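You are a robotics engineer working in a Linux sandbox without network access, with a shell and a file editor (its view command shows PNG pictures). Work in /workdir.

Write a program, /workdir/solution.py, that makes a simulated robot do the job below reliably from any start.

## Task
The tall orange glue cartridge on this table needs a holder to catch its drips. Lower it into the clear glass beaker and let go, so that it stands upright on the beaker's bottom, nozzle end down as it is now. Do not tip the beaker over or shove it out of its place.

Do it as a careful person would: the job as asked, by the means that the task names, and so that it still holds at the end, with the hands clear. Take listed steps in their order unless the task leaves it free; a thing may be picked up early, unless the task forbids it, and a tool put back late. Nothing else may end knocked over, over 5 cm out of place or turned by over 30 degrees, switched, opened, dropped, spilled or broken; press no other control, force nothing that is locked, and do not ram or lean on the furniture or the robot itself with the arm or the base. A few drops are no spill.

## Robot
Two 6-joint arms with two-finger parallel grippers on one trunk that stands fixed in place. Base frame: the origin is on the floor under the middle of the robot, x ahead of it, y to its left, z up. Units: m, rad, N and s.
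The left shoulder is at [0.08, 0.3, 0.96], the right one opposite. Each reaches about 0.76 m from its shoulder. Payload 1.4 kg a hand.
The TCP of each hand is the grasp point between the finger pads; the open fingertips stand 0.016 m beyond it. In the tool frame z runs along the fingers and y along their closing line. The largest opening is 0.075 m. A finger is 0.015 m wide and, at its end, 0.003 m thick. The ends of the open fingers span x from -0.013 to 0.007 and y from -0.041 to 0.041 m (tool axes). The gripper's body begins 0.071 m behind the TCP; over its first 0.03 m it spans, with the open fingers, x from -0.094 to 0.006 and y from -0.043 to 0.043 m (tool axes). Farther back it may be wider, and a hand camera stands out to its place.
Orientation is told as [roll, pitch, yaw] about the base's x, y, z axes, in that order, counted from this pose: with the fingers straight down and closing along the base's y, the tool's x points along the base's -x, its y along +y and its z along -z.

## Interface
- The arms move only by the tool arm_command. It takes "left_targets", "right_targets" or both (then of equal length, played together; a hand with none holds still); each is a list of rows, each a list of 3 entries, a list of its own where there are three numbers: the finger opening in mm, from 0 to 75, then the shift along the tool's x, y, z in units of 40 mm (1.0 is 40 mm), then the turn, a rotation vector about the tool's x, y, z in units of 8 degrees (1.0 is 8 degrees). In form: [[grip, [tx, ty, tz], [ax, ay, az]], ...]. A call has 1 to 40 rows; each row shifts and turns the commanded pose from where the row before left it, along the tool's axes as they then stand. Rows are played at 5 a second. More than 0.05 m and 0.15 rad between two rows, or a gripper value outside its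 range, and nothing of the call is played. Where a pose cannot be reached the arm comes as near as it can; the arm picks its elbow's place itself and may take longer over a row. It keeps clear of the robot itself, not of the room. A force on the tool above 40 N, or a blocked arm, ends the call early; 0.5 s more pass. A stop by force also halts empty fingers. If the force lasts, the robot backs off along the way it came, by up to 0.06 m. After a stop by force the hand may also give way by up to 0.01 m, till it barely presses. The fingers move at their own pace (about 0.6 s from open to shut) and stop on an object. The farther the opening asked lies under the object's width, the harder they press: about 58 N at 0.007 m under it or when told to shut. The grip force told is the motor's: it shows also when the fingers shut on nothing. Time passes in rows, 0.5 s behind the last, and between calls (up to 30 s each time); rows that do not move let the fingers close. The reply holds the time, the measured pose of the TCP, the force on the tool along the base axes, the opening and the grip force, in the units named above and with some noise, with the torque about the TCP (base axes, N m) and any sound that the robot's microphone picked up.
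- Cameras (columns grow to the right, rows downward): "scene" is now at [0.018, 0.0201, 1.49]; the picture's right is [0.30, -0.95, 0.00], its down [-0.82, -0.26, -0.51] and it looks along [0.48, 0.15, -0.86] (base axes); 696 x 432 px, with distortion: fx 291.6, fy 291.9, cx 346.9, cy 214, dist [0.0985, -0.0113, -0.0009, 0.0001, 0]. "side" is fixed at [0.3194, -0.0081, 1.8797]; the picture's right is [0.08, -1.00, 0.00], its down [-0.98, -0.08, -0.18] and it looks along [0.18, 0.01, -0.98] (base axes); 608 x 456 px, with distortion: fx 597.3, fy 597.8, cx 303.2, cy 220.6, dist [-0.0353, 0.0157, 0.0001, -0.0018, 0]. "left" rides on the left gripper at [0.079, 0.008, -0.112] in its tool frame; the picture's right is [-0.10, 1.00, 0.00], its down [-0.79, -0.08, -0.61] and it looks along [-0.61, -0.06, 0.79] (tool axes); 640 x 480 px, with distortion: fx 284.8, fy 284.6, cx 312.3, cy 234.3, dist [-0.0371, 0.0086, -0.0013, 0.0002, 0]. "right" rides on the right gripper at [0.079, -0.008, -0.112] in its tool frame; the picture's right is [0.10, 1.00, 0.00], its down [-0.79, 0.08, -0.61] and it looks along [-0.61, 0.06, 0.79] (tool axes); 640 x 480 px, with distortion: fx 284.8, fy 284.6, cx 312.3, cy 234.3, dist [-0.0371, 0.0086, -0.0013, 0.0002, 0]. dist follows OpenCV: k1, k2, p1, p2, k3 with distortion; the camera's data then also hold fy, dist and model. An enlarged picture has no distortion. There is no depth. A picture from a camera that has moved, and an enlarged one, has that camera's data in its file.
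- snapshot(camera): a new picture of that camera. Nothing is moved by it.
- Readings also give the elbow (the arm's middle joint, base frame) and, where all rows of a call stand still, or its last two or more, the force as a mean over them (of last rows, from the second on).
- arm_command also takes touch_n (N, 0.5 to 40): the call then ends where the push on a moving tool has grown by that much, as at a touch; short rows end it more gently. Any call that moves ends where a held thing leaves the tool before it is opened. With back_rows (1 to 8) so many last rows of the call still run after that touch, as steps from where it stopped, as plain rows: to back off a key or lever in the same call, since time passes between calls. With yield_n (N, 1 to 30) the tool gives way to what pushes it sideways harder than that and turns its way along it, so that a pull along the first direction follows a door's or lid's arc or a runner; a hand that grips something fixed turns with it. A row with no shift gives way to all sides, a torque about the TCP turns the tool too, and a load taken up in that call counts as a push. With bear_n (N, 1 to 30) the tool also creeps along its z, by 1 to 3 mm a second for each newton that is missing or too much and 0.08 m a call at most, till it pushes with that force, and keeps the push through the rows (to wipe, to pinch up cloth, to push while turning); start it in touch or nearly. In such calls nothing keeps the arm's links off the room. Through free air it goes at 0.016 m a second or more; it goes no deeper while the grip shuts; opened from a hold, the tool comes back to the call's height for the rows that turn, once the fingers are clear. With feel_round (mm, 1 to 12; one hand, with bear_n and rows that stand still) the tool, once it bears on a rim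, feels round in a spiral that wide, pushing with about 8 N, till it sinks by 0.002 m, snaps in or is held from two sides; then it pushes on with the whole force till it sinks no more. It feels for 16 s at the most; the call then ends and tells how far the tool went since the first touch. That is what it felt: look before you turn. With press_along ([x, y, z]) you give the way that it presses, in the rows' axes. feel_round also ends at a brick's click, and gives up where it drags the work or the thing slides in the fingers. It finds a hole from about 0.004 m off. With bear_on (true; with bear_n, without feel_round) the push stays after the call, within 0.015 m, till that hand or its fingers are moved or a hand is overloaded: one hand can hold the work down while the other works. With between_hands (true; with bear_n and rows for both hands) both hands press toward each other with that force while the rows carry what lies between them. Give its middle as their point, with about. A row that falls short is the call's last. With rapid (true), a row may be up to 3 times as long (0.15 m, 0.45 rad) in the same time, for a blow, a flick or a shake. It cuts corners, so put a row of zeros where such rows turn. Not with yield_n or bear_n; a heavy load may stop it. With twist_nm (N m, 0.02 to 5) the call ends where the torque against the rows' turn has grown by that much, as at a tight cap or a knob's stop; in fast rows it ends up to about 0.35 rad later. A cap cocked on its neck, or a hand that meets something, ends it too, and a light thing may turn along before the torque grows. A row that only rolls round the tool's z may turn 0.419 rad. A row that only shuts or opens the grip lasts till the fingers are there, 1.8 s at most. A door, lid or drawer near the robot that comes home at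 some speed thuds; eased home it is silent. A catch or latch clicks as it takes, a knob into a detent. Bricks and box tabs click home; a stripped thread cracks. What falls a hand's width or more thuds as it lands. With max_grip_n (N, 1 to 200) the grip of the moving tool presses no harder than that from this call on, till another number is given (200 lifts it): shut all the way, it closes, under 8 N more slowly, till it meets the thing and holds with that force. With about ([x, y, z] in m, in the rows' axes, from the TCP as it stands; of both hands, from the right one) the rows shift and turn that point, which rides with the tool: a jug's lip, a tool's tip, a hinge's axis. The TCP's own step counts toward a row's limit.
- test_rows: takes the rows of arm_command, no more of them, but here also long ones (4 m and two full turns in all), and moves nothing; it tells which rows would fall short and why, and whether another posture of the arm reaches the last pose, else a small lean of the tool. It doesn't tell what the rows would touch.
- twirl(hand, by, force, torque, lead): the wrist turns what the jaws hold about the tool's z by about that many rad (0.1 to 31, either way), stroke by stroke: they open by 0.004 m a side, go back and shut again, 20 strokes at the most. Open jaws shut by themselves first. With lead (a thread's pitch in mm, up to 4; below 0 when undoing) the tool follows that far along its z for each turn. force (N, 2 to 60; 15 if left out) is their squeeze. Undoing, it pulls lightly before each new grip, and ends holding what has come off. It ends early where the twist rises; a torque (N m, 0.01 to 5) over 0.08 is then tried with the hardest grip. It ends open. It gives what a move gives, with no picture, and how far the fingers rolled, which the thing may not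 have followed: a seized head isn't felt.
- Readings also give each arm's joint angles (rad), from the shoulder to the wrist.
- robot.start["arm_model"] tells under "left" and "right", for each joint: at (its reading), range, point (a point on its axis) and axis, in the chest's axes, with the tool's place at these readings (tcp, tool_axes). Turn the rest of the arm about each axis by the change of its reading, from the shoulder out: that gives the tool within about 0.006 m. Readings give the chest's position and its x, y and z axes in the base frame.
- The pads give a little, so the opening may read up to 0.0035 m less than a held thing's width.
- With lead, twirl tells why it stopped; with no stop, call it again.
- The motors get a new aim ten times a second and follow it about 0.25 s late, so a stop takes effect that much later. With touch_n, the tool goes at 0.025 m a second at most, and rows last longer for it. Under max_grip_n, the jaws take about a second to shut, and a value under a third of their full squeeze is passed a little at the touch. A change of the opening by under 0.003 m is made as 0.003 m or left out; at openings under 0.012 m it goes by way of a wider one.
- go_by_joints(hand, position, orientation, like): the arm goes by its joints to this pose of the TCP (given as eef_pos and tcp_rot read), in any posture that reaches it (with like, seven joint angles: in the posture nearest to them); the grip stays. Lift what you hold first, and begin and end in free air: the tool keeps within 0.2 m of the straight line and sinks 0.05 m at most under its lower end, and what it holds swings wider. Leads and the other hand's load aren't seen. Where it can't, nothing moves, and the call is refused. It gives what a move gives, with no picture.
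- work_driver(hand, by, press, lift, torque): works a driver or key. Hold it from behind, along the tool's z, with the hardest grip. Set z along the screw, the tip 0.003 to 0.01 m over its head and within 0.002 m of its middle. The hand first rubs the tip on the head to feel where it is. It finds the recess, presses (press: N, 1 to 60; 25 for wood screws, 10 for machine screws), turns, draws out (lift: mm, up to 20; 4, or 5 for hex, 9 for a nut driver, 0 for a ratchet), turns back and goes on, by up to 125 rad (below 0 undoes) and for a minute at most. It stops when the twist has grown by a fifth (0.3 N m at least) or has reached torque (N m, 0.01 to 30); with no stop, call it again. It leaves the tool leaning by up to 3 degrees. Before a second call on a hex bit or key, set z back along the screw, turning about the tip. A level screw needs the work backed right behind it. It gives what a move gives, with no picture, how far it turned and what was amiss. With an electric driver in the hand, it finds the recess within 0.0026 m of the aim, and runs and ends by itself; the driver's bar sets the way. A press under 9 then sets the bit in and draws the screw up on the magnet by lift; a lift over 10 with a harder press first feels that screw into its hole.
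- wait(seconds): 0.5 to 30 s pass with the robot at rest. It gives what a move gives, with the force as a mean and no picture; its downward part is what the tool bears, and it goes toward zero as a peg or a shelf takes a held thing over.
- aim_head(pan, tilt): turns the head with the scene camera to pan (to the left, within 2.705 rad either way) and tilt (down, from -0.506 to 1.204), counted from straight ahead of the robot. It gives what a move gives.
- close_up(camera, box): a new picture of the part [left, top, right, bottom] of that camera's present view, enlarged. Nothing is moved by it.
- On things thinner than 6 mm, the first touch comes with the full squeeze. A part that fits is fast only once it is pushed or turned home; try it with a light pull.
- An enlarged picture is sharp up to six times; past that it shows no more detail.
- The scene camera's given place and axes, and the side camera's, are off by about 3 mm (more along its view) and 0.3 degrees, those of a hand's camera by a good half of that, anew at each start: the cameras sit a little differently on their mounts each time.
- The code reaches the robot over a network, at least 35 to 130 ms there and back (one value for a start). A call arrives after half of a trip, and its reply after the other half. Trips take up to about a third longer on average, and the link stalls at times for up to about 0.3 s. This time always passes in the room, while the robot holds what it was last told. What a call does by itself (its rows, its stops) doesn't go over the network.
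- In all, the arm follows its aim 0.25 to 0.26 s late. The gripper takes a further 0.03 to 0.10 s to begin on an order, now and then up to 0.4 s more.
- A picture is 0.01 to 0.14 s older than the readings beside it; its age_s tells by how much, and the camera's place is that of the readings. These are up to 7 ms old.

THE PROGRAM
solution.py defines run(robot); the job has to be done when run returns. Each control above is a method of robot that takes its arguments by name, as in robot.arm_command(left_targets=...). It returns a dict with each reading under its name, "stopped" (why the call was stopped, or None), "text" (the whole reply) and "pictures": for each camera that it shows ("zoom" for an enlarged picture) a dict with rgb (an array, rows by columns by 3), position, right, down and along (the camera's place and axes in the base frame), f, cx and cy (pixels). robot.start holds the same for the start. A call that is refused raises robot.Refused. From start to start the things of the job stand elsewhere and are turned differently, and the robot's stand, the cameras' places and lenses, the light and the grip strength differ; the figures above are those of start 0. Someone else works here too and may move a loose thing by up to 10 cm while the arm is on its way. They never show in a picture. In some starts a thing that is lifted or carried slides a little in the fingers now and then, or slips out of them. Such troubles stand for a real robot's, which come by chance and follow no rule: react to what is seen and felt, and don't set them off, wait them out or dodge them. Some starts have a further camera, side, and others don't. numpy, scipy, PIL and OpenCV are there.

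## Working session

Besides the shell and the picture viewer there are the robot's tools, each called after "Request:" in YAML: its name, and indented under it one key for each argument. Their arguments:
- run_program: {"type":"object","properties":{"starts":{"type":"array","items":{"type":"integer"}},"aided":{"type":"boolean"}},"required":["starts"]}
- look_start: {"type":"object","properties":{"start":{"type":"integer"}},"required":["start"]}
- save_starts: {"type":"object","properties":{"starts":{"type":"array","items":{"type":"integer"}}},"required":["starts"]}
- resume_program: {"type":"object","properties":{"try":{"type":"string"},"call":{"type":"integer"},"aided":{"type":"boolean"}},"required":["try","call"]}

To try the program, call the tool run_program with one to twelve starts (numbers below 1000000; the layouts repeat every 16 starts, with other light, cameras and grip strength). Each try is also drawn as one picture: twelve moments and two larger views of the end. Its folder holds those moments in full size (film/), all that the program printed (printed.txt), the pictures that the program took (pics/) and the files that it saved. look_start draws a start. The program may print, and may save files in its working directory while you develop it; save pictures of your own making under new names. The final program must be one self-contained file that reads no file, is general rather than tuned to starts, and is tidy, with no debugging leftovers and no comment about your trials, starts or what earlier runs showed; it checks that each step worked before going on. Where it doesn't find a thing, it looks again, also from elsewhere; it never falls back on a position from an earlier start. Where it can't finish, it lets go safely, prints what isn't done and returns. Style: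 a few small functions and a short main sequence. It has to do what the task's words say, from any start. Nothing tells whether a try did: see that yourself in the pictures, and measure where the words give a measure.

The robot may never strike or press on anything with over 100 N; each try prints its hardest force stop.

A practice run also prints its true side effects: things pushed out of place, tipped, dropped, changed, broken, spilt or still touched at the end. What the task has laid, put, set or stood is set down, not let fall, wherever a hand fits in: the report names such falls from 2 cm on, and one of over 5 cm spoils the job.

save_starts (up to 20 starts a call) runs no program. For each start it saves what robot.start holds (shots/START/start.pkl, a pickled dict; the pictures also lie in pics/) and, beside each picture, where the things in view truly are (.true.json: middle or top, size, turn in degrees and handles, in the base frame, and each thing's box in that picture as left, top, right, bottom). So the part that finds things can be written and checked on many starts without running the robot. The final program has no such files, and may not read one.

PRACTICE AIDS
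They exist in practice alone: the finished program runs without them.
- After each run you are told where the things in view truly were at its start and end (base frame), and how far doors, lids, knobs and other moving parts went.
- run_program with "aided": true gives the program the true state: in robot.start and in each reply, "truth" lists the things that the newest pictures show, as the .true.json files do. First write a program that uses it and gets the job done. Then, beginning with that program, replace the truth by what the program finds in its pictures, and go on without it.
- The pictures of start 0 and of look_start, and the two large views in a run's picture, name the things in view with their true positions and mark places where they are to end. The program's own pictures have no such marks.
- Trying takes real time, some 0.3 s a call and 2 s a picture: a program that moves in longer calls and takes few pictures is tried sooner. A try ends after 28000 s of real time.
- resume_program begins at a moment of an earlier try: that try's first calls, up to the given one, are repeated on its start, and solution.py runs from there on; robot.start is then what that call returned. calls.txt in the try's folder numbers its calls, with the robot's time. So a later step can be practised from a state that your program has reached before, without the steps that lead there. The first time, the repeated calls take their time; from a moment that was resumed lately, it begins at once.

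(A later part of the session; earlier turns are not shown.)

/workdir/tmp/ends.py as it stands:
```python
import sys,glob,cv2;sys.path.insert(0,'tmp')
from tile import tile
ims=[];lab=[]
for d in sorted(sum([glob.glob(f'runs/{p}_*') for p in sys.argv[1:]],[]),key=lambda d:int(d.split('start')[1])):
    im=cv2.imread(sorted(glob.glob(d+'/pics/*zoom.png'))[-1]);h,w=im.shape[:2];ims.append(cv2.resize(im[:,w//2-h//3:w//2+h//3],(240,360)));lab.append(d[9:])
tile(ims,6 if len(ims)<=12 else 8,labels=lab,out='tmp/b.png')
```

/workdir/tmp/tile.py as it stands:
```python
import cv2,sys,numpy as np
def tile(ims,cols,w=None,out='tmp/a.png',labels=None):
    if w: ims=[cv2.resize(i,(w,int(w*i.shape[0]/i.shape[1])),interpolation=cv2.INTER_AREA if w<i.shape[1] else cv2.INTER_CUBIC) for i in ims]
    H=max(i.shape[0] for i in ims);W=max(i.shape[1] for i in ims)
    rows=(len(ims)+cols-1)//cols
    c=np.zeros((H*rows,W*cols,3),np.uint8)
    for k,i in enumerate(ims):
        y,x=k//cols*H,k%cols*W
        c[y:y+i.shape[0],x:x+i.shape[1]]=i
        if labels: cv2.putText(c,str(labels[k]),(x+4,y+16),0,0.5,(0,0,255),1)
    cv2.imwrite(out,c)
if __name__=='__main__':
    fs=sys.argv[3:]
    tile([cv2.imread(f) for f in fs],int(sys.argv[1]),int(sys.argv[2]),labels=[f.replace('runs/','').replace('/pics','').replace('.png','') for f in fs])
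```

View /workdir/tmp/a.png

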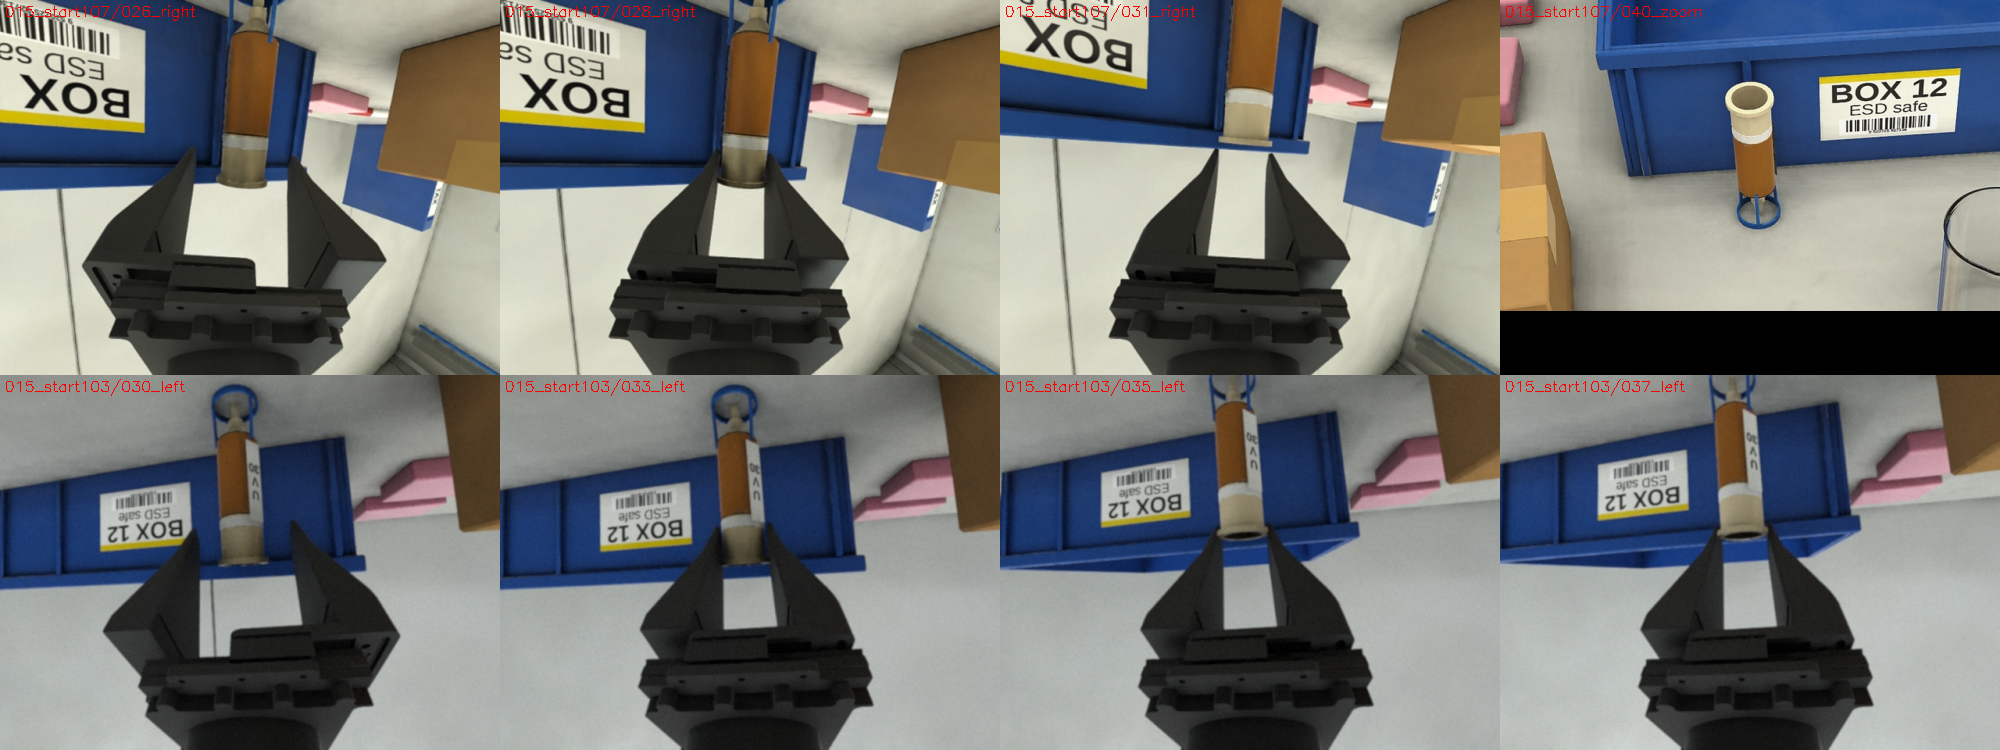

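View /workdir/tmp/b.png

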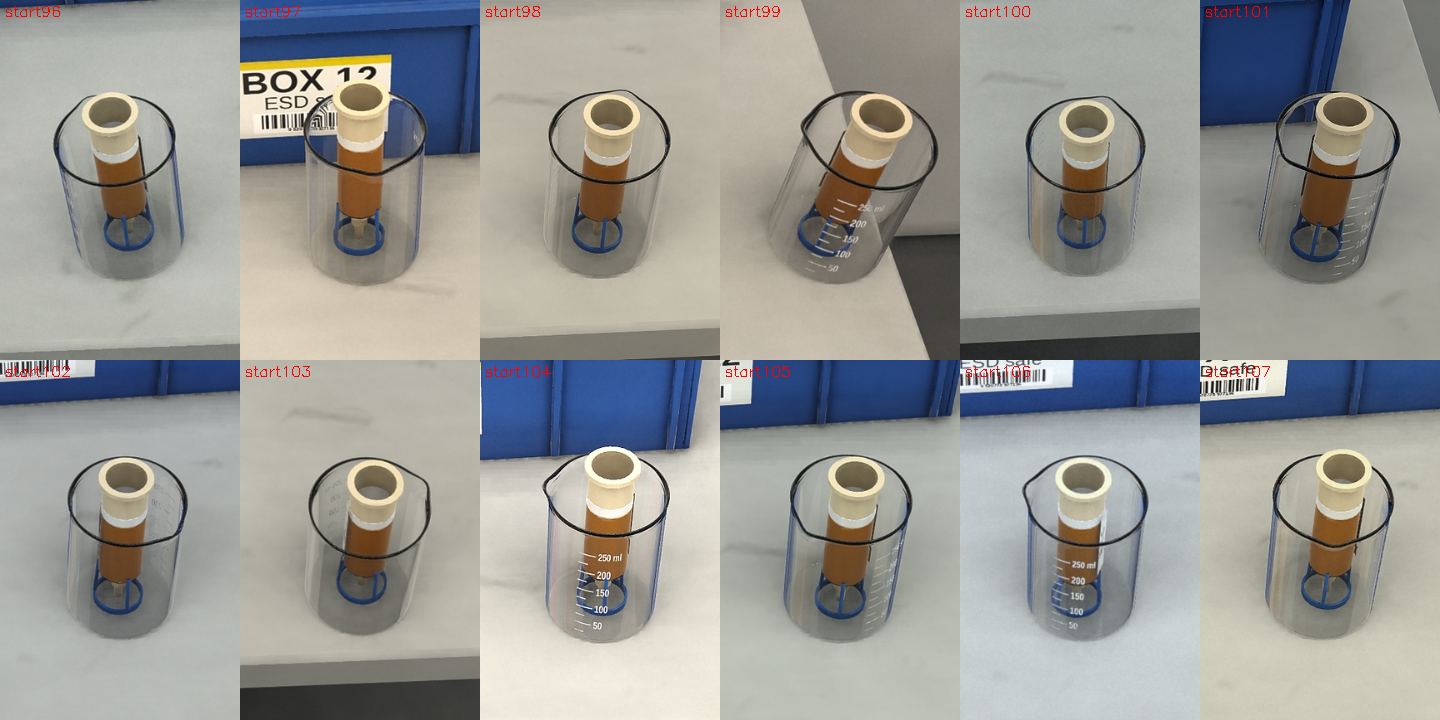

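Request:
run_program:
  starts: [108,109,110,111,1004,2013,3022,4031,5008,6017,7026,8035]

```text
start 108: the program ran to its end; ended at 101 s after 89 calls; force stops 0; side effects: none; picture: runs/016_start108/film.png
truly, at the start (base frame, m): glue cartridge middle [0.405, 0.087, 0.905], turned 101.0 degrees; lab beaker middle [0.537, -0.089, 0.897], turned 130.0 degrees; shipping carton middle [0.51, 0.3, 0.9], turned -84.0 degrees; foam pad middle [0.75, 0.32, 0.863]; component reel middle [0.489, 0.704, 0.858], turned -91.0 degrees
truly, at the end (base frame, m): glue cartridge middle [0.534, -0.086, 0.909], turned 69.0 degrees; lab beaker middle [0.537, -0.089, 0.897], turned 130.0 degrees; shipping carton middle [0.51, 0.3, 0.9], turned -84.0 degrees; component reel middle [0.489, 0.704, 0.858], turned -91.0 degrees
Trouble: the right arm was stopped: stopped in row 4 (right hand): the held thing left the tool; the commanded pose is now the measured one.
Done: the cartridge stands upright in the beaker.

start 109: the program ran to its end; ended at 65 s after 62 calls; force stops 0; side effects: none; picture: runs/016_start109/film.png
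truly, at the start (base frame, m): glue cartridge middle [0.443, 0.104, 0.905], turned 164.0 degrees; lab beaker middle [0.513, -0.05, 0.897], turned 132.0 degrees; shipping carton middle [0.51, 0.3, 0.9], turned -84.0 degrees; component reel middle [0.489, 0.704, 0.858], turned -91.0 degrees; foam pad middle [0.75, 0.32, 0.863]
truly, at the end (base frame, m): glue cartridge middle [0.514, -0.047, 0.909], turned 136.0 degrees; lab beaker middle [0.513, -0.05, 0.897], turned 132.0 degrees; shipping carton middle [0.51, 0.3, 0.9], turned -84.0 degrees; component reel middle [0.489, 0.704, 0.858], turned -91.0 degrees; marker pen middle [0.707, 0.55, 0.859], turned -60.0 degrees
Done: the cartridge stands upright in the beaker.

start 110: the program ran to its end; ended at 100 s after 86 calls; force stops 0; side effects: none; picture: runs/016_start110/film.png
truly, at the start (base frame, m): glue cartridge middle [0.661, 0.133, 0.905], turned 95.0 degrees; lab beaker middle [0.541, -0.051, 0.897], turned 10.0 degrees; shipping carton middle [0.56, 0.3, 0.9], turned -84.0 degrees
truly, at the end (base frame, m): glue cartridge middle [0.543, -0.053, 0.909], turned 50.0 degrees; lab beaker middle [0.541, -0.051, 0.897], turned 10.0 degrees; shipping carton middle [0.56, 0.3, 0.9], turned -84.0 degrees; component reel middle [0.539, 0.704, 0.858], turned -91.0 degrees
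Trouble: the left arm was stopped: stopped in row 4 (left hand): the held thing left the tool; the commanded pose is now the measured one.
Done: the cartridge stands upright in the beaker.

start 111: the program ran to its end; ended at 69 s after 65 calls; force stops 0; side effects: none; picture: runs/016_start111/film.png
truly, at the start (base frame, m): glue cartridge middle [0.534, 0.118, 0.905], turned 145.0 degrees; lab beaker middle [0.592, -0.127, 0.897], turned 124.0 degrees; shipping carton middle [0.61, 0.35, 0.9], turned -84.0 degrees
truly, at the end (base frame, m): glue cartridge middle [0.586, -0.126, 0.909], turned 120.0 degrees; lab beaker middle [0.592, -0.127, 0.897], turned 124.0 degrees; shipping carton middle [0.61, 0.35, 0.9], turned -84.0 degrees; component reel middle [0.589, 0.754, 0.858], turned -91.0 degrees
Done: the cartridge stands upright in the beaker.

start 1004: the program ran to its end; ended at 60 s after 56 calls; force stops 0; side effects: none; picture: runs/016_start1004/film.png
truly, at the start (base frame, m): glue cartridge middle [0.405, 0.087, 0.905], turned 101.0 degrees; lab beaker middle [0.537, -0.089, 0.897], turned 130.0 degrees; shipping carton middle [0.51, 0.3, 0.9], turned -84.0 degrees; foam pad middle [0.75, 0.32, 0.863]; component reel middle [0.489, 0.704, 0.858], turned -91.0 degrees
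truly, at the end (base frame, m): glue cartridge middle [0.533, -0.091, 0.909], turned 74.0 degrees; lab beaker middle [0.537, -0.089, 0.897], turned 129.0 degrees; shipping carton middle [0.51, 0.3, 0.9], turned -84.0 degrees; component reel middle [0.489, 0.704, 0.858], turned -91.0 degrees
Done: the cartridge stands upright in the beaker.

start 2013: the program ran to its end; ended at 101 s after 89 calls; force stops 0; side effects: none; picture: runs/016_start2013/film.png
truly, at the start (base frame, m): glue cartridge middle [0.443, 0.104, 0.905], turned 164.0 degrees; lab beaker middle [0.513, -0.05, 0.897], turned 132.0 degrees; shipping carton middle [0.51, 0.3, 0.9], turned -84.0 degrees; component reel middle [0.489, 0.704, 0.858], turned -91.0 degrees; foam pad middle [0.75, 0.32, 0.863]
truly, at the end (base frame, m): glue cartridge middle [0.513, -0.049, 0.909], turned 150.0 degrees; lab beaker middle [0.513, -0.05, 0.897], turned 132.0 degrees; shipping carton middle [0.51, 0.3, 0.9], turned -84.0 degrees; component reel middle [0.489, 0.704, 0.858], turned -91.0 degrees; marker pen middle [0.707, 0.55, 0.859], turned -60.0 degrees
Trouble: the right arm was stopped: stopped in row 4 (right hand): the held thing left the tool; the commanded pose is now the measured one.
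Done: the cartridge stands upright in the beaker.

start 3022: the program ran to its end; ended at 64 s after 60 calls; force stops 0; side effects: none; picture: runs/016_start3022/film.png
truly, at the start (base frame, m): glue cartridge middle [0.661, 0.133, 0.905], turned 95.0 degrees; lab beaker middle [0.541, -0.051, 0.897], turned 10.0 degrees; shipping carton middle [0.56, 0.3, 0.9], turned -84.0 degrees
truly, at the end (base frame, m): glue cartridge middle [0.544, -0.052, 0.909], turned 66.0 degrees; lab beaker middle [0.541, -0.051, 0.897], turned 10.0 degrees; shipping carton middle [0.56, 0.3, 0.9], turned -84.0 degrees; component reel middle [0.539, 0.704, 0.858], turned -91.0 degrees
Done: the cartridge stands upright in the beaker.

start 4031: the program ran to its end; ended at 109 s after 96 calls; force stops 0; side effects: none; picture: runs/016_start4031/film.png
truly, at the start (base frame, m): glue cartridge middle [0.534, 0.118, 0.905], turned 145.0 degrees; lab beaker middle [0.592, -0.127, 0.897], turned 124.0 degrees; shipping carton middle [0.61, 0.35, 0.9], turned -84.0 degrees
truly, at the end (base frame, m): glue cartridge middle [0.588, -0.123, 0.909], turned 126.0 degrees; lab beaker middle [0.592, -0.127, 0.897], turned 124.0 degrees; shipping carton middle [0.61, 0.35, 0.9], turned -84.0 degrees; component reel middle [0.589, 0.754, 0.858], turned -91.0 degrees
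Trouble: the right arm was stopped: stopped in row 4 (right hand): the held thing left the tool; the commanded pose is now the measured one.
Done: the cartridge stands upright in the beaker.

start 5008: the program ran to its end; ended at 63 s after 56 calls; force stops 0; side effects: none; picture: runs/016_start5008/film.png
truly, at the start (base frame, m): glue cartridge middle [0.625, 0.078, 0.905], turned 23.0 degrees; lab beaker middle [0.533, 0.075, 0.897], turned -153.0 degrees; shipping carton middle [0.61, 0.35, 0.9], turned -84.0 degrees
truly, at the end (base frame, m): glue cartridge middle [0.534, 0.074, 0.909], turned 29.0 degrees; lab beaker middle [0.533, 0.075, 0.897], turned -153.0 degrees; shipping carton middle [0.61, 0.35, 0.9], turned -84.0 degrees; component reel middle [0.589, 0.754, 0.858], turned -91.0 degrees
Done: the cartridge stands upright in the beaker.

start 6017: the program ran to its end; ended at 73 s after 69 calls; force stops 0; side effects: none; picture: runs/016_start6017/film.png
truly, at the start (base frame, m): glue cartridge middle [0.698, 0.037, 0.905], turned 93.0 degrees; lab beaker middle [0.676, -0.054, 0.897], turned 6.0 degrees; shipping carton middle [0.61, 0.3, 0.9], turned -84.0 degrees; component reel middle [0.589, 0.704, 0.858], turned -91.0 degrees
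truly, at the end (base frame, m): glue cartridge middle [0.681, -0.053, 0.909], turned 81.0 degrees; lab beaker middle [0.676, -0.054, 0.897], turned 6.0 degrees; shipping carton middle [0.61, 0.3, 0.9], turned -84.0 degrees; component reel middle [0.589, 0.704, 0.858], turned -91.0 degrees
Done: the cartridge stands upright in the beaker.

start 7026: the program ran to its end; ended at 62 s after 57 calls; force stops 0; side effects: none; picture: runs/016_start7026/film.png
truly, at the start (base frame, m): glue cartridge middle [0.486, 0.092, 0.905], turned 54.0 degrees; lab beaker middle [0.524, -0.109, 0.897], turned 158.0 degrees; shipping carton middle [0.61, 0.3, 0.9], turned -84.0 degrees
truly, at the end (base frame, m): glue cartridge middle [0.525, -0.108, 0.909], turned 36.0 degrees; lab beaker middle [0.524, -0.109, 0.897], turned 158.0 degrees; shipping carton middle [0.61, 0.3, 0.9], turned -84.0 degrees; component reel middle [0.589, 0.704, 0.858], turned -91.0 degrees
Done: the cartridge stands upright in the beaker.

start 8035: the program ran to its end; ended at 66 s after 60 calls; force stops 0; side effects: none; picture: runs/016_start8035/film.png
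truly, at the start (base frame, m): glue cartridge middle [0.466, -0.134, 0.905], turned 141.0 degrees; lab beaker middle [0.484, -0.308, 0.897], turned -107.0 degrees; shipping carton middle [0.51, 0.25, 0.9], turned -84.0 degrees; component reel middle [0.489, 0.654, 0.858], turned -91.0 degrees; foam pad middle [0.75, 0.27, 0.863]
truly, at the end (base frame, m): glue cartridge middle [0.484, -0.31, 0.909], turned 115.0 degrees; lab beaker middle [0.484, -0.308, 0.897], turned -107.0 degrees; shipping carton middle [0.51, 0.25, 0.9], turned -84.0 degrees; component reel middle [0.489, 0.654, 0.858], turned -91.0 degrees
Done: the cartridge stands upright in the beaker.
```

Request:
run_program:
  starts: [20001,31234,42467,53700,64933,76166,87399,98632,109865,121098,132331,143564]

```text
start 20001: the program ran to its end; ended at 67 s after 57 calls; force stops 0; side effects: none; picture: runs/017_start20001/film.png
truly, at the start (base frame, m): glue cartridge middle [0.698, 0.037, 0.905], turned 93.0 degrees; lab beaker middle [0.676, -0.054, 0.897], turned 6.0 degrees; shipping carton middle [0.61, 0.3, 0.9], turned -84.0 degrees; component reel middle [0.589, 0.704, 0.858], turned -91.0 degrees
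truly, at the end (base frame, m): glue cartridge middle [0.684, -0.053, 0.909], turned 81.0 degrees; lab beaker middle [0.676, -0.054, 0.897], turned 6.0 degrees; shipping carton middle [0.61, 0.3, 0.9], turned -84.0 degrees; component reel middle [0.589, 0.704, 0.858], turned -91.0 degrees
Done: the cartridge stands upright in the beaker.

start 31234: the program ran to its end; ended at 70 s after 65 calls; force stops 0; side effects: none; picture: runs/017_start31234/film.png
truly, at the start (base frame, m): glue cartridge middle [0.486, 0.092, 0.905], turned 54.0 degrees; lab beaker middle [0.524, -0.109, 0.897], turned 158.0 degrees; shipping carton middle [0.61, 0.3, 0.9], turned -84.0 degrees
truly, at the end (base frame, m): glue cartridge middle [0.521, -0.106, 0.909], turned 35.0 degrees; lab beaker middle [0.524, -0.109, 0.897], turned 158.0 degrees; shipping carton middle [0.61, 0.3, 0.9], turned -84.0 degrees; component reel middle [0.589, 0.704, 0.858], turned -91.0 degrees
Done: the cartridge stands upright in the beaker.

start 42467: the program ran to its end; ended at 59 s after 54 calls; force stops 0; side effects: none; picture: runs/017_start42467/film.png
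truly, at the start (base frame, m): glue cartridge middle [0.466, -0.134, 0.905], turned 141.0 degrees; lab beaker middle [0.484, -0.308, 0.897], turned -107.0 degrees; shipping carton middle [0.51, 0.25, 0.9], turned -84.0 degrees; component reel middle [0.489, 0.654, 0.858], turned -91.0 degrees; foam pad middle [0.75, 0.27, 0.863]
truly, at the end (base frame, m): glue cartridge middle [0.483, -0.309, 0.909], turned 114.0 degrees; lab beaker middle [0.484, -0.308, 0.897], turned -107.0 degrees; shipping carton middle [0.51, 0.25, 0.9], turned -84.0 degrees; component reel middle [0.489, 0.654, 0.858], turned -91.0 degrees
Done: the cartridge stands upright in the beaker.

start 53700: the program ran to its end; ended at 60 s after 55 calls; force stops 0; side effects: none; picture: runs/017_start53700/film.png
truly, at the start (base frame, m): glue cartridge middle [0.425, 0.098, 0.905], turned 48.0 degrees; lab beaker middle [0.46, -0.06, 0.897], turned 155.0 degrees; shipping carton middle [0.56, 0.35, 0.9], turned -84.0 degrees
truly, at the end (base frame, m): glue cartridge middle [0.459, -0.059, 0.909], turned 32.0 degrees; lab beaker middle [0.46, -0.06, 0.897], turned 155.0 degrees; shipping carton middle [0.56, 0.35, 0.9], turned -84.0 degrees; component reel middle [0.539, 0.754, 0.858], turned -91.0 degrees
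Done: the cartridge stands upright in the beaker.

start 64933: the program ran to its end; ended at 141 s after 122 calls; force stops 0; side effects: none; picture: runs/017_start64933/film.png
truly, at the start (base frame, m): glue cartridge middle [0.601, 0.066, 0.905], turned 155.0 degrees; lab beaker middle [0.601, -0.191, 0.897], turned -62.0 degrees; shipping carton middle [0.56, 0.3, 0.9], turned -84.0 degrees
truly, at the end (base frame, m): glue cartridge middle [0.602, -0.191, 0.909], turned 132.0 degrees; lab beaker middle [0.601, -0.191, 0.897], turned -62.0 degrees; shipping carton middle [0.56, 0.3, 0.9], turned -84.0 degrees; component reel middle [0.539, 0.704, 0.858], turned -91.0 degrees
Trouble: the cartridge has slid down in the fingers.
Trouble: the cartridge has slid down in the fingers.
Done: the cartridge stands upright in the beaker.

start 76166: the program ran to its end; ended at 64 s after 56 calls; force stops 0; side effects: none; picture: runs/017_start76166/film.png
truly, at the start (base frame, m): glue cartridge middle [0.526, 0.074, 0.905], turned 180.0 degrees; lab beaker middle [0.522, -0.079, 0.897], turned 43.0 degrees; shipping carton middle [0.56, 0.3, 0.9], turned -84.0 degrees
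truly, at the end (base frame, m): glue cartridge middle [0.521, -0.079, 0.909], turned 161.0 degrees; lab beaker middle [0.522, -0.079, 0.897], turned 43.0 degrees; shipping carton middle [0.56, 0.3, 0.9], turned -84.0 degrees; component reel middle [0.539, 0.704, 0.858], turned -91.0 degrees
Done: the cartridge stands upright in the beaker.

start 87399: the program ran to its end; ended at 183 s after 161 calls; force stops 0; side effects: none; picture: runs/017_start87399/film.png
truly, at the start (base frame, m): glue cartridge middle [0.594, 0.081, 0.905], turned -140.0 degrees; lab beaker middle [0.4, -0.087, 0.897], turned 112.0 degrees; shipping carton middle [0.51, 0.3, 0.9], turned -84.0 degrees; component reel middle [0.489, 0.704, 0.858], turned -91.0 degrees; foam pad middle [0.75, 0.32, 0.863]
truly, at the end (base frame, m): glue cartridge middle [0.398, -0.083, 0.909], turned 180.0 degrees; lab beaker middle [0.4, -0.087, 0.897], turned 112.0 degrees; shipping carton middle [0.51, 0.3, 0.9], turned -84.0 degrees; component reel middle [0.489, 0.704, 0.858], turned -91.0 degrees; marker pen middle [0.707, 0.55, 0.859], turned -60.0 degrees
Trouble: the cartridge has slid down in the fingers.
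Trouble: the cartridge has slid down in the fingers.
Trouble: the left arm was stopped: stopped in row 1 (left hand): the held thing left the tool; the commanded pose is now the measured one.
Trouble: the left arm was stopped: stopped in row 4 (left hand): the held thing left the tool; the commanded pose is now the measured one.
Done: the cartridge stands upright in the beaker.

start 98632: the program ran to its end; ended at 64 s after 59 calls; force stops 0; side effects: none; picture: runs/017_start98632/film.png
truly, at the start (base frame, m): glue cartridge middle [0.575, 0.062, 0.905], turned 45.0 degrees; lab beaker middle [0.621, -0.092, 0.897], turned -102.0 degrees; shipping carton middle [0.61, 0.35, 0.9], turned -84.0 degrees
truly, at the end (base frame, m): glue cartridge middle [0.622, -0.094, 0.909], turned 31.0 degrees; lab beaker middle [0.621, -0.092, 0.897], turned -102.0 degrees; shipping carton middle [0.61, 0.35, 0.9], turned -84.0 degrees; component reel middle [0.589, 0.754, 0.858], turned -91.0 degrees
Done: the cartridge stands upright in the beaker.

start 109865: the program ran to its end; ended at 62 s after 55 calls; force stops 0; side effects: none; picture: runs/017_start109865/film.png
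truly, at the start (base frame, m): glue cartridge middle [0.468, 0.056, 0.905], turned 43.0 degrees; lab beaker middle [0.547, -0.118, 0.897], turned -48.0 degrees; shipping carton middle [0.56, 0.3, 0.9], turned -84.0 degrees
truly, at the end (base frame, m): glue cartridge middle [0.548, -0.119, 0.909], turned 21.0 degrees; lab beaker middle [0.547, -0.118, 0.897], turned -49.0 degrees; shipping carton middle [0.56, 0.3, 0.9], turned -84.0 degrees; component reel middle [0.539, 0.704, 0.858], turned -91.0 degrees
Done: the cartridge stands upright in the beaker.

start 121098: the program ran to its end; ended at 68 s after 60 calls; force stops 0; side effects: none; picture: runs/017_start121098/film.png
truly, at the start (base frame, m): glue cartridge middle [0.517, 0.125, 0.905], turned -12.0 degrees; lab beaker middle [0.537, -0.067, 0.897], turned -106.0 degrees; shipping carton middle [0.56, 0.3, 0.9], turned -84.0 degrees
truly, at the end (base frame, m): glue cartridge middle [0.537, -0.069, 0.909], turned -45.0 degrees; lab beaker middle [0.537, -0.067, 0.897], turned -107.0 degrees; shipping carton middle [0.56, 0.3, 0.9], turned -84.0 degrees; component reel middle [0.539, 0.704, 0.858], turned -91.0 degrees; marker pen middle [0.698, 0.55, 0.859], turned -60.0 degrees
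Done: the cartridge stands upright in the beaker.

start 132331: the program ran to its end; ended at 61 s after 57 calls; force stops 0; side effects: none; picture: runs/017_start132331/film.png
truly, at the start (base frame, m): glue cartridge middle [0.659, 0.025, 0.905], turned 30.0 degrees; lab beaker middle [0.541, -0.13, 0.897], turned -7.0 degrees; shipping carton middle [0.56, 0.25, 0.9], turned -84.0 degrees; component reel middle [0.539, 0.654, 0.858], turned -91.0 degrees
truly, at the end (base frame, m): glue cartridge middle [0.547, -0.132, 0.909], turned 20.0 degrees; lab beaker middle [0.541, -0.13, 0.897], turned -7.0 degrees; shipping carton middle [0.56, 0.25, 0.9], turned -84.0 degrees; component reel middle [0.539, 0.654, 0.858], turned -91.0 degrees
Done: the cartridge stands upright in the beaker.

start 143564: the program ran to its end; ended at 66 s after 56 calls; force stops 0; side effects: none; picture: runs/017_start143564/film.png
truly, at the start (base frame, m): glue cartridge middle [0.405, 0.087, 0.905], turned 101.0 degrees; lab beaker middle [0.537, -0.089, 0.897], turned 130.0 degrees; shipping carton middle [0.51, 0.3, 0.9], turned -84.0 degrees; foam pad middle [0.75, 0.32, 0.863]; component reel middle [0.489, 0.704, 0.858], turned -91.0 degrees
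truly, at the end (base frame, m): glue cartridge middle [0.534, -0.089, 0.909], turned 74.0 degrees; lab beaker middle [0.537, -0.089, 0.897], turned 130.0 degrees; shipping carton middle [0.51, 0.3, 0.9], turned -84.0 degrees; component reel middle [0.489, 0.704, 0.858], turned -91.0 degrees
Done: the cartridge stands upright in the beaker.
```

Request:
run_program:
  starts: [254797,366030,477263,588496,699729,810962,922195,333428,444661,555894,667127,778360]

```text
start 254797: the program ran to its end; ended at 62 s after 57 calls; force stops 0; side effects: none; picture: runs/018_start254797/film.png
truly, at the start (base frame, m): glue cartridge middle [0.443, 0.104, 0.905], turned 164.0 degrees; lab beaker middle [0.513, -0.05, 0.897], turned 132.0 degrees; shipping carton middle [0.51, 0.3, 0.9], turned -84.0 degrees; component reel middle [0.489, 0.704, 0.858], turned -91.0 degrees; foam pad middle [0.75, 0.32, 0.863]
truly, at the end (base frame, m): glue cartridge middle [0.513, -0.049, 0.909], turned 144.0 degrees; lab beaker middle [0.513, -0.05, 0.897], turned 132.0 degrees; shipping carton middle [0.51, 0.3, 0.9], turned -84.0 degrees; component reel middle [0.489, 0.704, 0.858], turned -91.0 degrees; marker pen middle [0.707, 0.55, 0.859], turned -60.0 degrees
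Done: the cartridge stands upright in the beaker.

start 366030: the program ran to its end; ended at 70 s after 61 calls; force stops 0; side effects: none; picture: runs/018_start366030/film.png
truly, at the start (base frame, m): glue cartridge middle [0.661, 0.133, 0.905], turned 95.0 degrees; lab beaker middle [0.541, -0.051, 0.897], turned 10.0 degrees; shipping carton middle [0.56, 0.3, 0.9], turned -84.0 degrees
truly, at the end (base frame, m): glue cartridge middle [0.544, -0.052, 0.909], turned 66.0 degrees; lab beaker middle [0.541, -0.051, 0.897], turned 10.0 degrees; shipping carton middle [0.56, 0.3, 0.9], turned -84.0 degrees; component reel middle [0.539, 0.704, 0.858], turned -91.0 degrees
Done: the cartridge stands upright in the beaker.

start 477263: the program ran to its end; ended at 72 s after 63 calls; force stops 0; side effects: none; picture: runs/018_start477263/film.png
truly, at the start (base frame, m): glue cartridge middle [0.534, 0.118, 0.905], turned 145.0 degrees; lab beaker middle [0.592, -0.127, 0.897], turned 124.0 degrees; shipping carton middle [0.61, 0.35, 0.9], turned -84.0 degrees
truly, at the end (base frame, m): glue cartridge middle [0.587, -0.124, 0.909], turned 120.0 degrees; lab beaker middle [0.592, -0.127, 0.897], turned 124.0 degrees; shipping carton middle [0.61, 0.35, 0.9], turned -84.0 degrees; component reel middle [0.589, 0.754, 0.858], turned -91.0 degrees
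Done: the cartridge stands upright in the beaker.

start 588496: the program ran to its end; ended at 63 s after 61 calls; force stops 0; side effects: none; picture: runs/018_start588496/film.png
truly, at the start (base frame, m): glue cartridge middle [0.625, 0.078, 0.905], turned 23.0 degrees; lab beaker middle [0.533, 0.075, 0.897], turned -153.0 degrees; shipping carton middle [0.61, 0.35, 0.9], turned -84.0 degrees
truly, at the end (base frame, m): glue cartridge middle [0.533, 0.074, 0.909], turned 30.0 degrees; lab beaker middle [0.533, 0.075, 0.897], turned -153.0 degrees; shipping carton middle [0.61, 0.35, 0.9], turned -84.0 degrees; component reel middle [0.589, 0.754, 0.858], turned -91.0 degrees
Done: the cartridge stands upright in the beaker.

start 699729: the program ran to its end; ended at 109 s after 103 calls; force stops 0; side effects: none; picture: runs/018_start699729/film.png
truly, at the start (base frame, m): glue cartridge middle [0.698, 0.037, 0.905], turned 93.0 degrees; lab beaker middle [0.676, -0.054, 0.897], turned 6.0 degrees; shipping carton middle [0.61, 0.3, 0.9], turned -84.0 degrees; component reel middle [0.589, 0.704, 0.858], turned -91.0 degrees
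truly, at the end (base frame, m): glue cartridge middle [0.681, -0.053, 0.909], turned 89.0 degrees; lab beaker middle [0.676, -0.054, 0.897], turned 6.0 degrees; shipping carton middle [0.61, 0.3, 0.9], turned -84.0 degrees; component reel middle [0.589, 0.704, 0.858], turned -91.0 degrees
Trouble: the right arm was stopped: stopped in row 4 (right hand): the held thing left the tool; the commanded pose is now the measured one.
Done: the cartridge stands upright in the beaker.

start 810962: the program ran to its end; ended at 98 s after 89 calls; force stops 0; side effects: none; picture: runs/018_start810962/film.png
truly, at the start (base frame, m): glue cartridge middle [0.486, 0.092, 0.905], turned 54.0 degrees; lab beaker middle [0.524, -0.109, 0.897], turned 158.0 degrees; shipping carton middle [0.61, 0.3, 0.9], turned -84.0 degrees
truly, at the end (base frame, m): glue cartridge middle [0.526, -0.106, 0.909], turned 37.0 degrees; lab beaker middle [0.524, -0.109, 0.897], turned 158.0 degrees; shipping carton middle [0.61, 0.3, 0.9], turned -84.0 degrees; component reel middle [0.589, 0.704, 0.858], turned -91.0 degrees
Trouble: the right arm was stopped: stopped in row 4 (right hand): the held thing left the tool; the commanded pose is now the measured one.
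Done: the cartridge stands upright in the beaker.

start 922195: the program ran to its end; ended at 61 s after 55 calls; force stops 0; side effects: none; picture: runs/018_start922195/film.png
truly, at the start (base frame, m): glue cartridge middle [0.466, -0.134, 0.905], turned 141.0 degrees; lab beaker middle [0.484, -0.308, 0.897], turned -107.0 degrees; shipping carton middle [0.51, 0.25, 0.9], turned -84.0 degrees; component reel middle [0.489, 0.654, 0.858], turned -91.0 degrees; foam pad middle [0.75, 0.27, 0.863]
truly, at the end (base frame, m): glue cartridge middle [0.482, -0.311, 0.909], turned 114.0 degrees; lab beaker middle [0.484, -0.308, 0.897], turned -107.0 degrees; shipping carton middle [0.51, 0.25, 0.9], turned -84.0 degrees; component reel middle [0.489, 0.654, 0.858], turned -91.0 degrees
Done: the cartridge stands upright in the beaker.

start 333428: the program ran to its end; ended at 65 s after 61 calls; force stops 0; side effects: none; picture: runs/018_start333428/film.png
truly, at the start (base frame, m): glue cartridge middle [0.425, 0.098, 0.905], turned 48.0 degrees; lab beaker middle [0.46, -0.06, 0.897], turned 155.0 degrees; shipping carton middle [0.56, 0.35, 0.9], turned -84.0 degrees
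truly, at the end (base frame, m): glue cartridge middle [0.46, -0.057, 0.909], turned 32.0 degrees; lab beaker middle [0.46, -0.06, 0.897], turned 155.0 degrees; shipping carton middle [0.56, 0.35, 0.9], turned -84.0 degrees; component reel middle [0.539, 0.754, 0.858], turned -91.0 degrees
Done: the cartridge stands upright in the beaker.

start 444661: the program ran to its end; ended at 141 s after 121 calls; force stops 0; side effects: none; picture: runs/018_start444661/film.png
truly, at the start (base frame, m): glue cartridge middle [0.601, 0.066, 0.905], turned 155.0 degrees; lab beaker middle [0.601, -0.191, 0.897], turned -62.0 degrees; shipping carton middle [0.56, 0.3, 0.9], turned -84.0 degrees
truly, at the end (base frame, m): glue cartridge middle [0.6, -0.194, 0.909], turned 122.0 degrees; lab beaker middle [0.601, -0.191, 0.897], turned -62.0 degrees; shipping carton middle [0.56, 0.3, 0.9], turned -84.0 degrees; component reel middle [0.539, 0.704, 0.858], turned -91.0 degrees
Trouble: the cartridge has slid down in the fingers.
Trouble: the cartridge has slid down in the fingers.
Done: the cartridge stands upright in the beaker.

start 555894: the program ran to its end; ended at 62 s after 57 calls; force stops 0; side effects: none; picture: runs/018_start555894/film.png
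truly, at the start (base frame, m): glue cartridge middle [0.526, 0.074, 0.905], turned 180.0 degrees; lab beaker middle [0.522, -0.079, 0.897], turned 43.0 degrees; shipping carton middle [0.56, 0.3, 0.9], turned -84.0 degrees
truly, at the end (base frame, m): glue cartridge middle [0.523, -0.078, 0.909], turned 164.0 degrees; lab beaker middle [0.522, -0.079, 0.897], turned 43.0 degrees; shipping carton middle [0.56, 0.3, 0.9], turned -84.0 degrees; component reel middle [0.539, 0.704, 0.858], turned -91.0 degrees
Done: the cartridge stands upright in the beaker.

start 667127: the program ran to its end; ended at 71 s after 63 calls; force stops 0; side effects: none; picture: runs/018_start667127/film.png
truly, at the start (base frame, m): glue cartridge middle [0.594, 0.081, 0.905], turned -140.0 degrees; lab beaker middle [0.4, -0.087, 0.897], turned 112.0 degrees; shipping carton middle [0.51, 0.3, 0.9], turned -84.0 degrees; foam pad middle [0.75, 0.32, 0.863]; component reel middle [0.489, 0.704, 0.858], turned -91.0 degrees
truly, at the end (base frame, m): glue cartridge middle [0.405, -0.088, 0.909], turned 175.0 degrees; lab beaker middle [0.4, -0.087, 0.897], turned 112.0 degrees; shipping carton middle [0.51, 0.3, 0.9], turned -84.0 degrees; component reel middle [0.489, 0.704, 0.858], turned -91.0 degrees; marker pen middle [0.707, 0.55, 0.859], turned -60.0 degrees
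Done: the cartridge stands upright in the beaker.

start 778360: the program ran to its end; ended at 64 s after 58 calls; force stops 0; side effects: none; picture: runs/018_start778360/film.png
truly, at the start (base frame, m): glue cartridge middle [0.575, 0.062, 0.905], turned 45.0 degrees; lab beaker middle [0.621, -0.092, 0.897], turned -102.0 degrees; shipping carton middle [0.61, 0.35, 0.9], turned -84.0 degrees
truly, at the end (base frame, m): glue cartridge middle [0.621, -0.094, 0.909], turned 31.0 degrees; lab beaker middle [0.621, -0.092, 0.897], turned -102.0 degrees; shipping carton middle [0.61, 0.35, 0.9], turned -84.0 degrees; component reel middle [0.589, 0.754, 0.858], turned -91.0 degrees
Done: the cartridge stands upright in the beaker.
```

```bash
cd /workdir && python3 tmp/ends.py 016 017 018 && python3 - <<'EOF'
import sys,glob,cv2;sys.path.insert(0,'tmp')
from tile import tile
b=cv2.imread('tmp/b.png');cv2.imwrite('tmp/b.png',cv2.resize(b,None,fx=0.7,fy=0.7,interpolation=cv2.INTER_AREA))
ims=[];lab=[]
for d in('017_start64933','018_start444661','017_start87399'):
    F=sorted(glob.glob(f'runs/{d}/pics/*_right.png')+glob.glob(f'runs/{d}/pics/*_left.png'));F=[f for f in F if '/000_' not in f][:20]
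    for k in range(20):
        ims.append(cv2.imread(F[k])[:280,230:430] if k<len(F) else ims[-1]*0);lab.append(d[9:]+' '+F[k].split('/')[-1][:3] if k<len(F) else '')
tile(ims,10,170,labels=lab)
EOF
```

```text
(no output)
```

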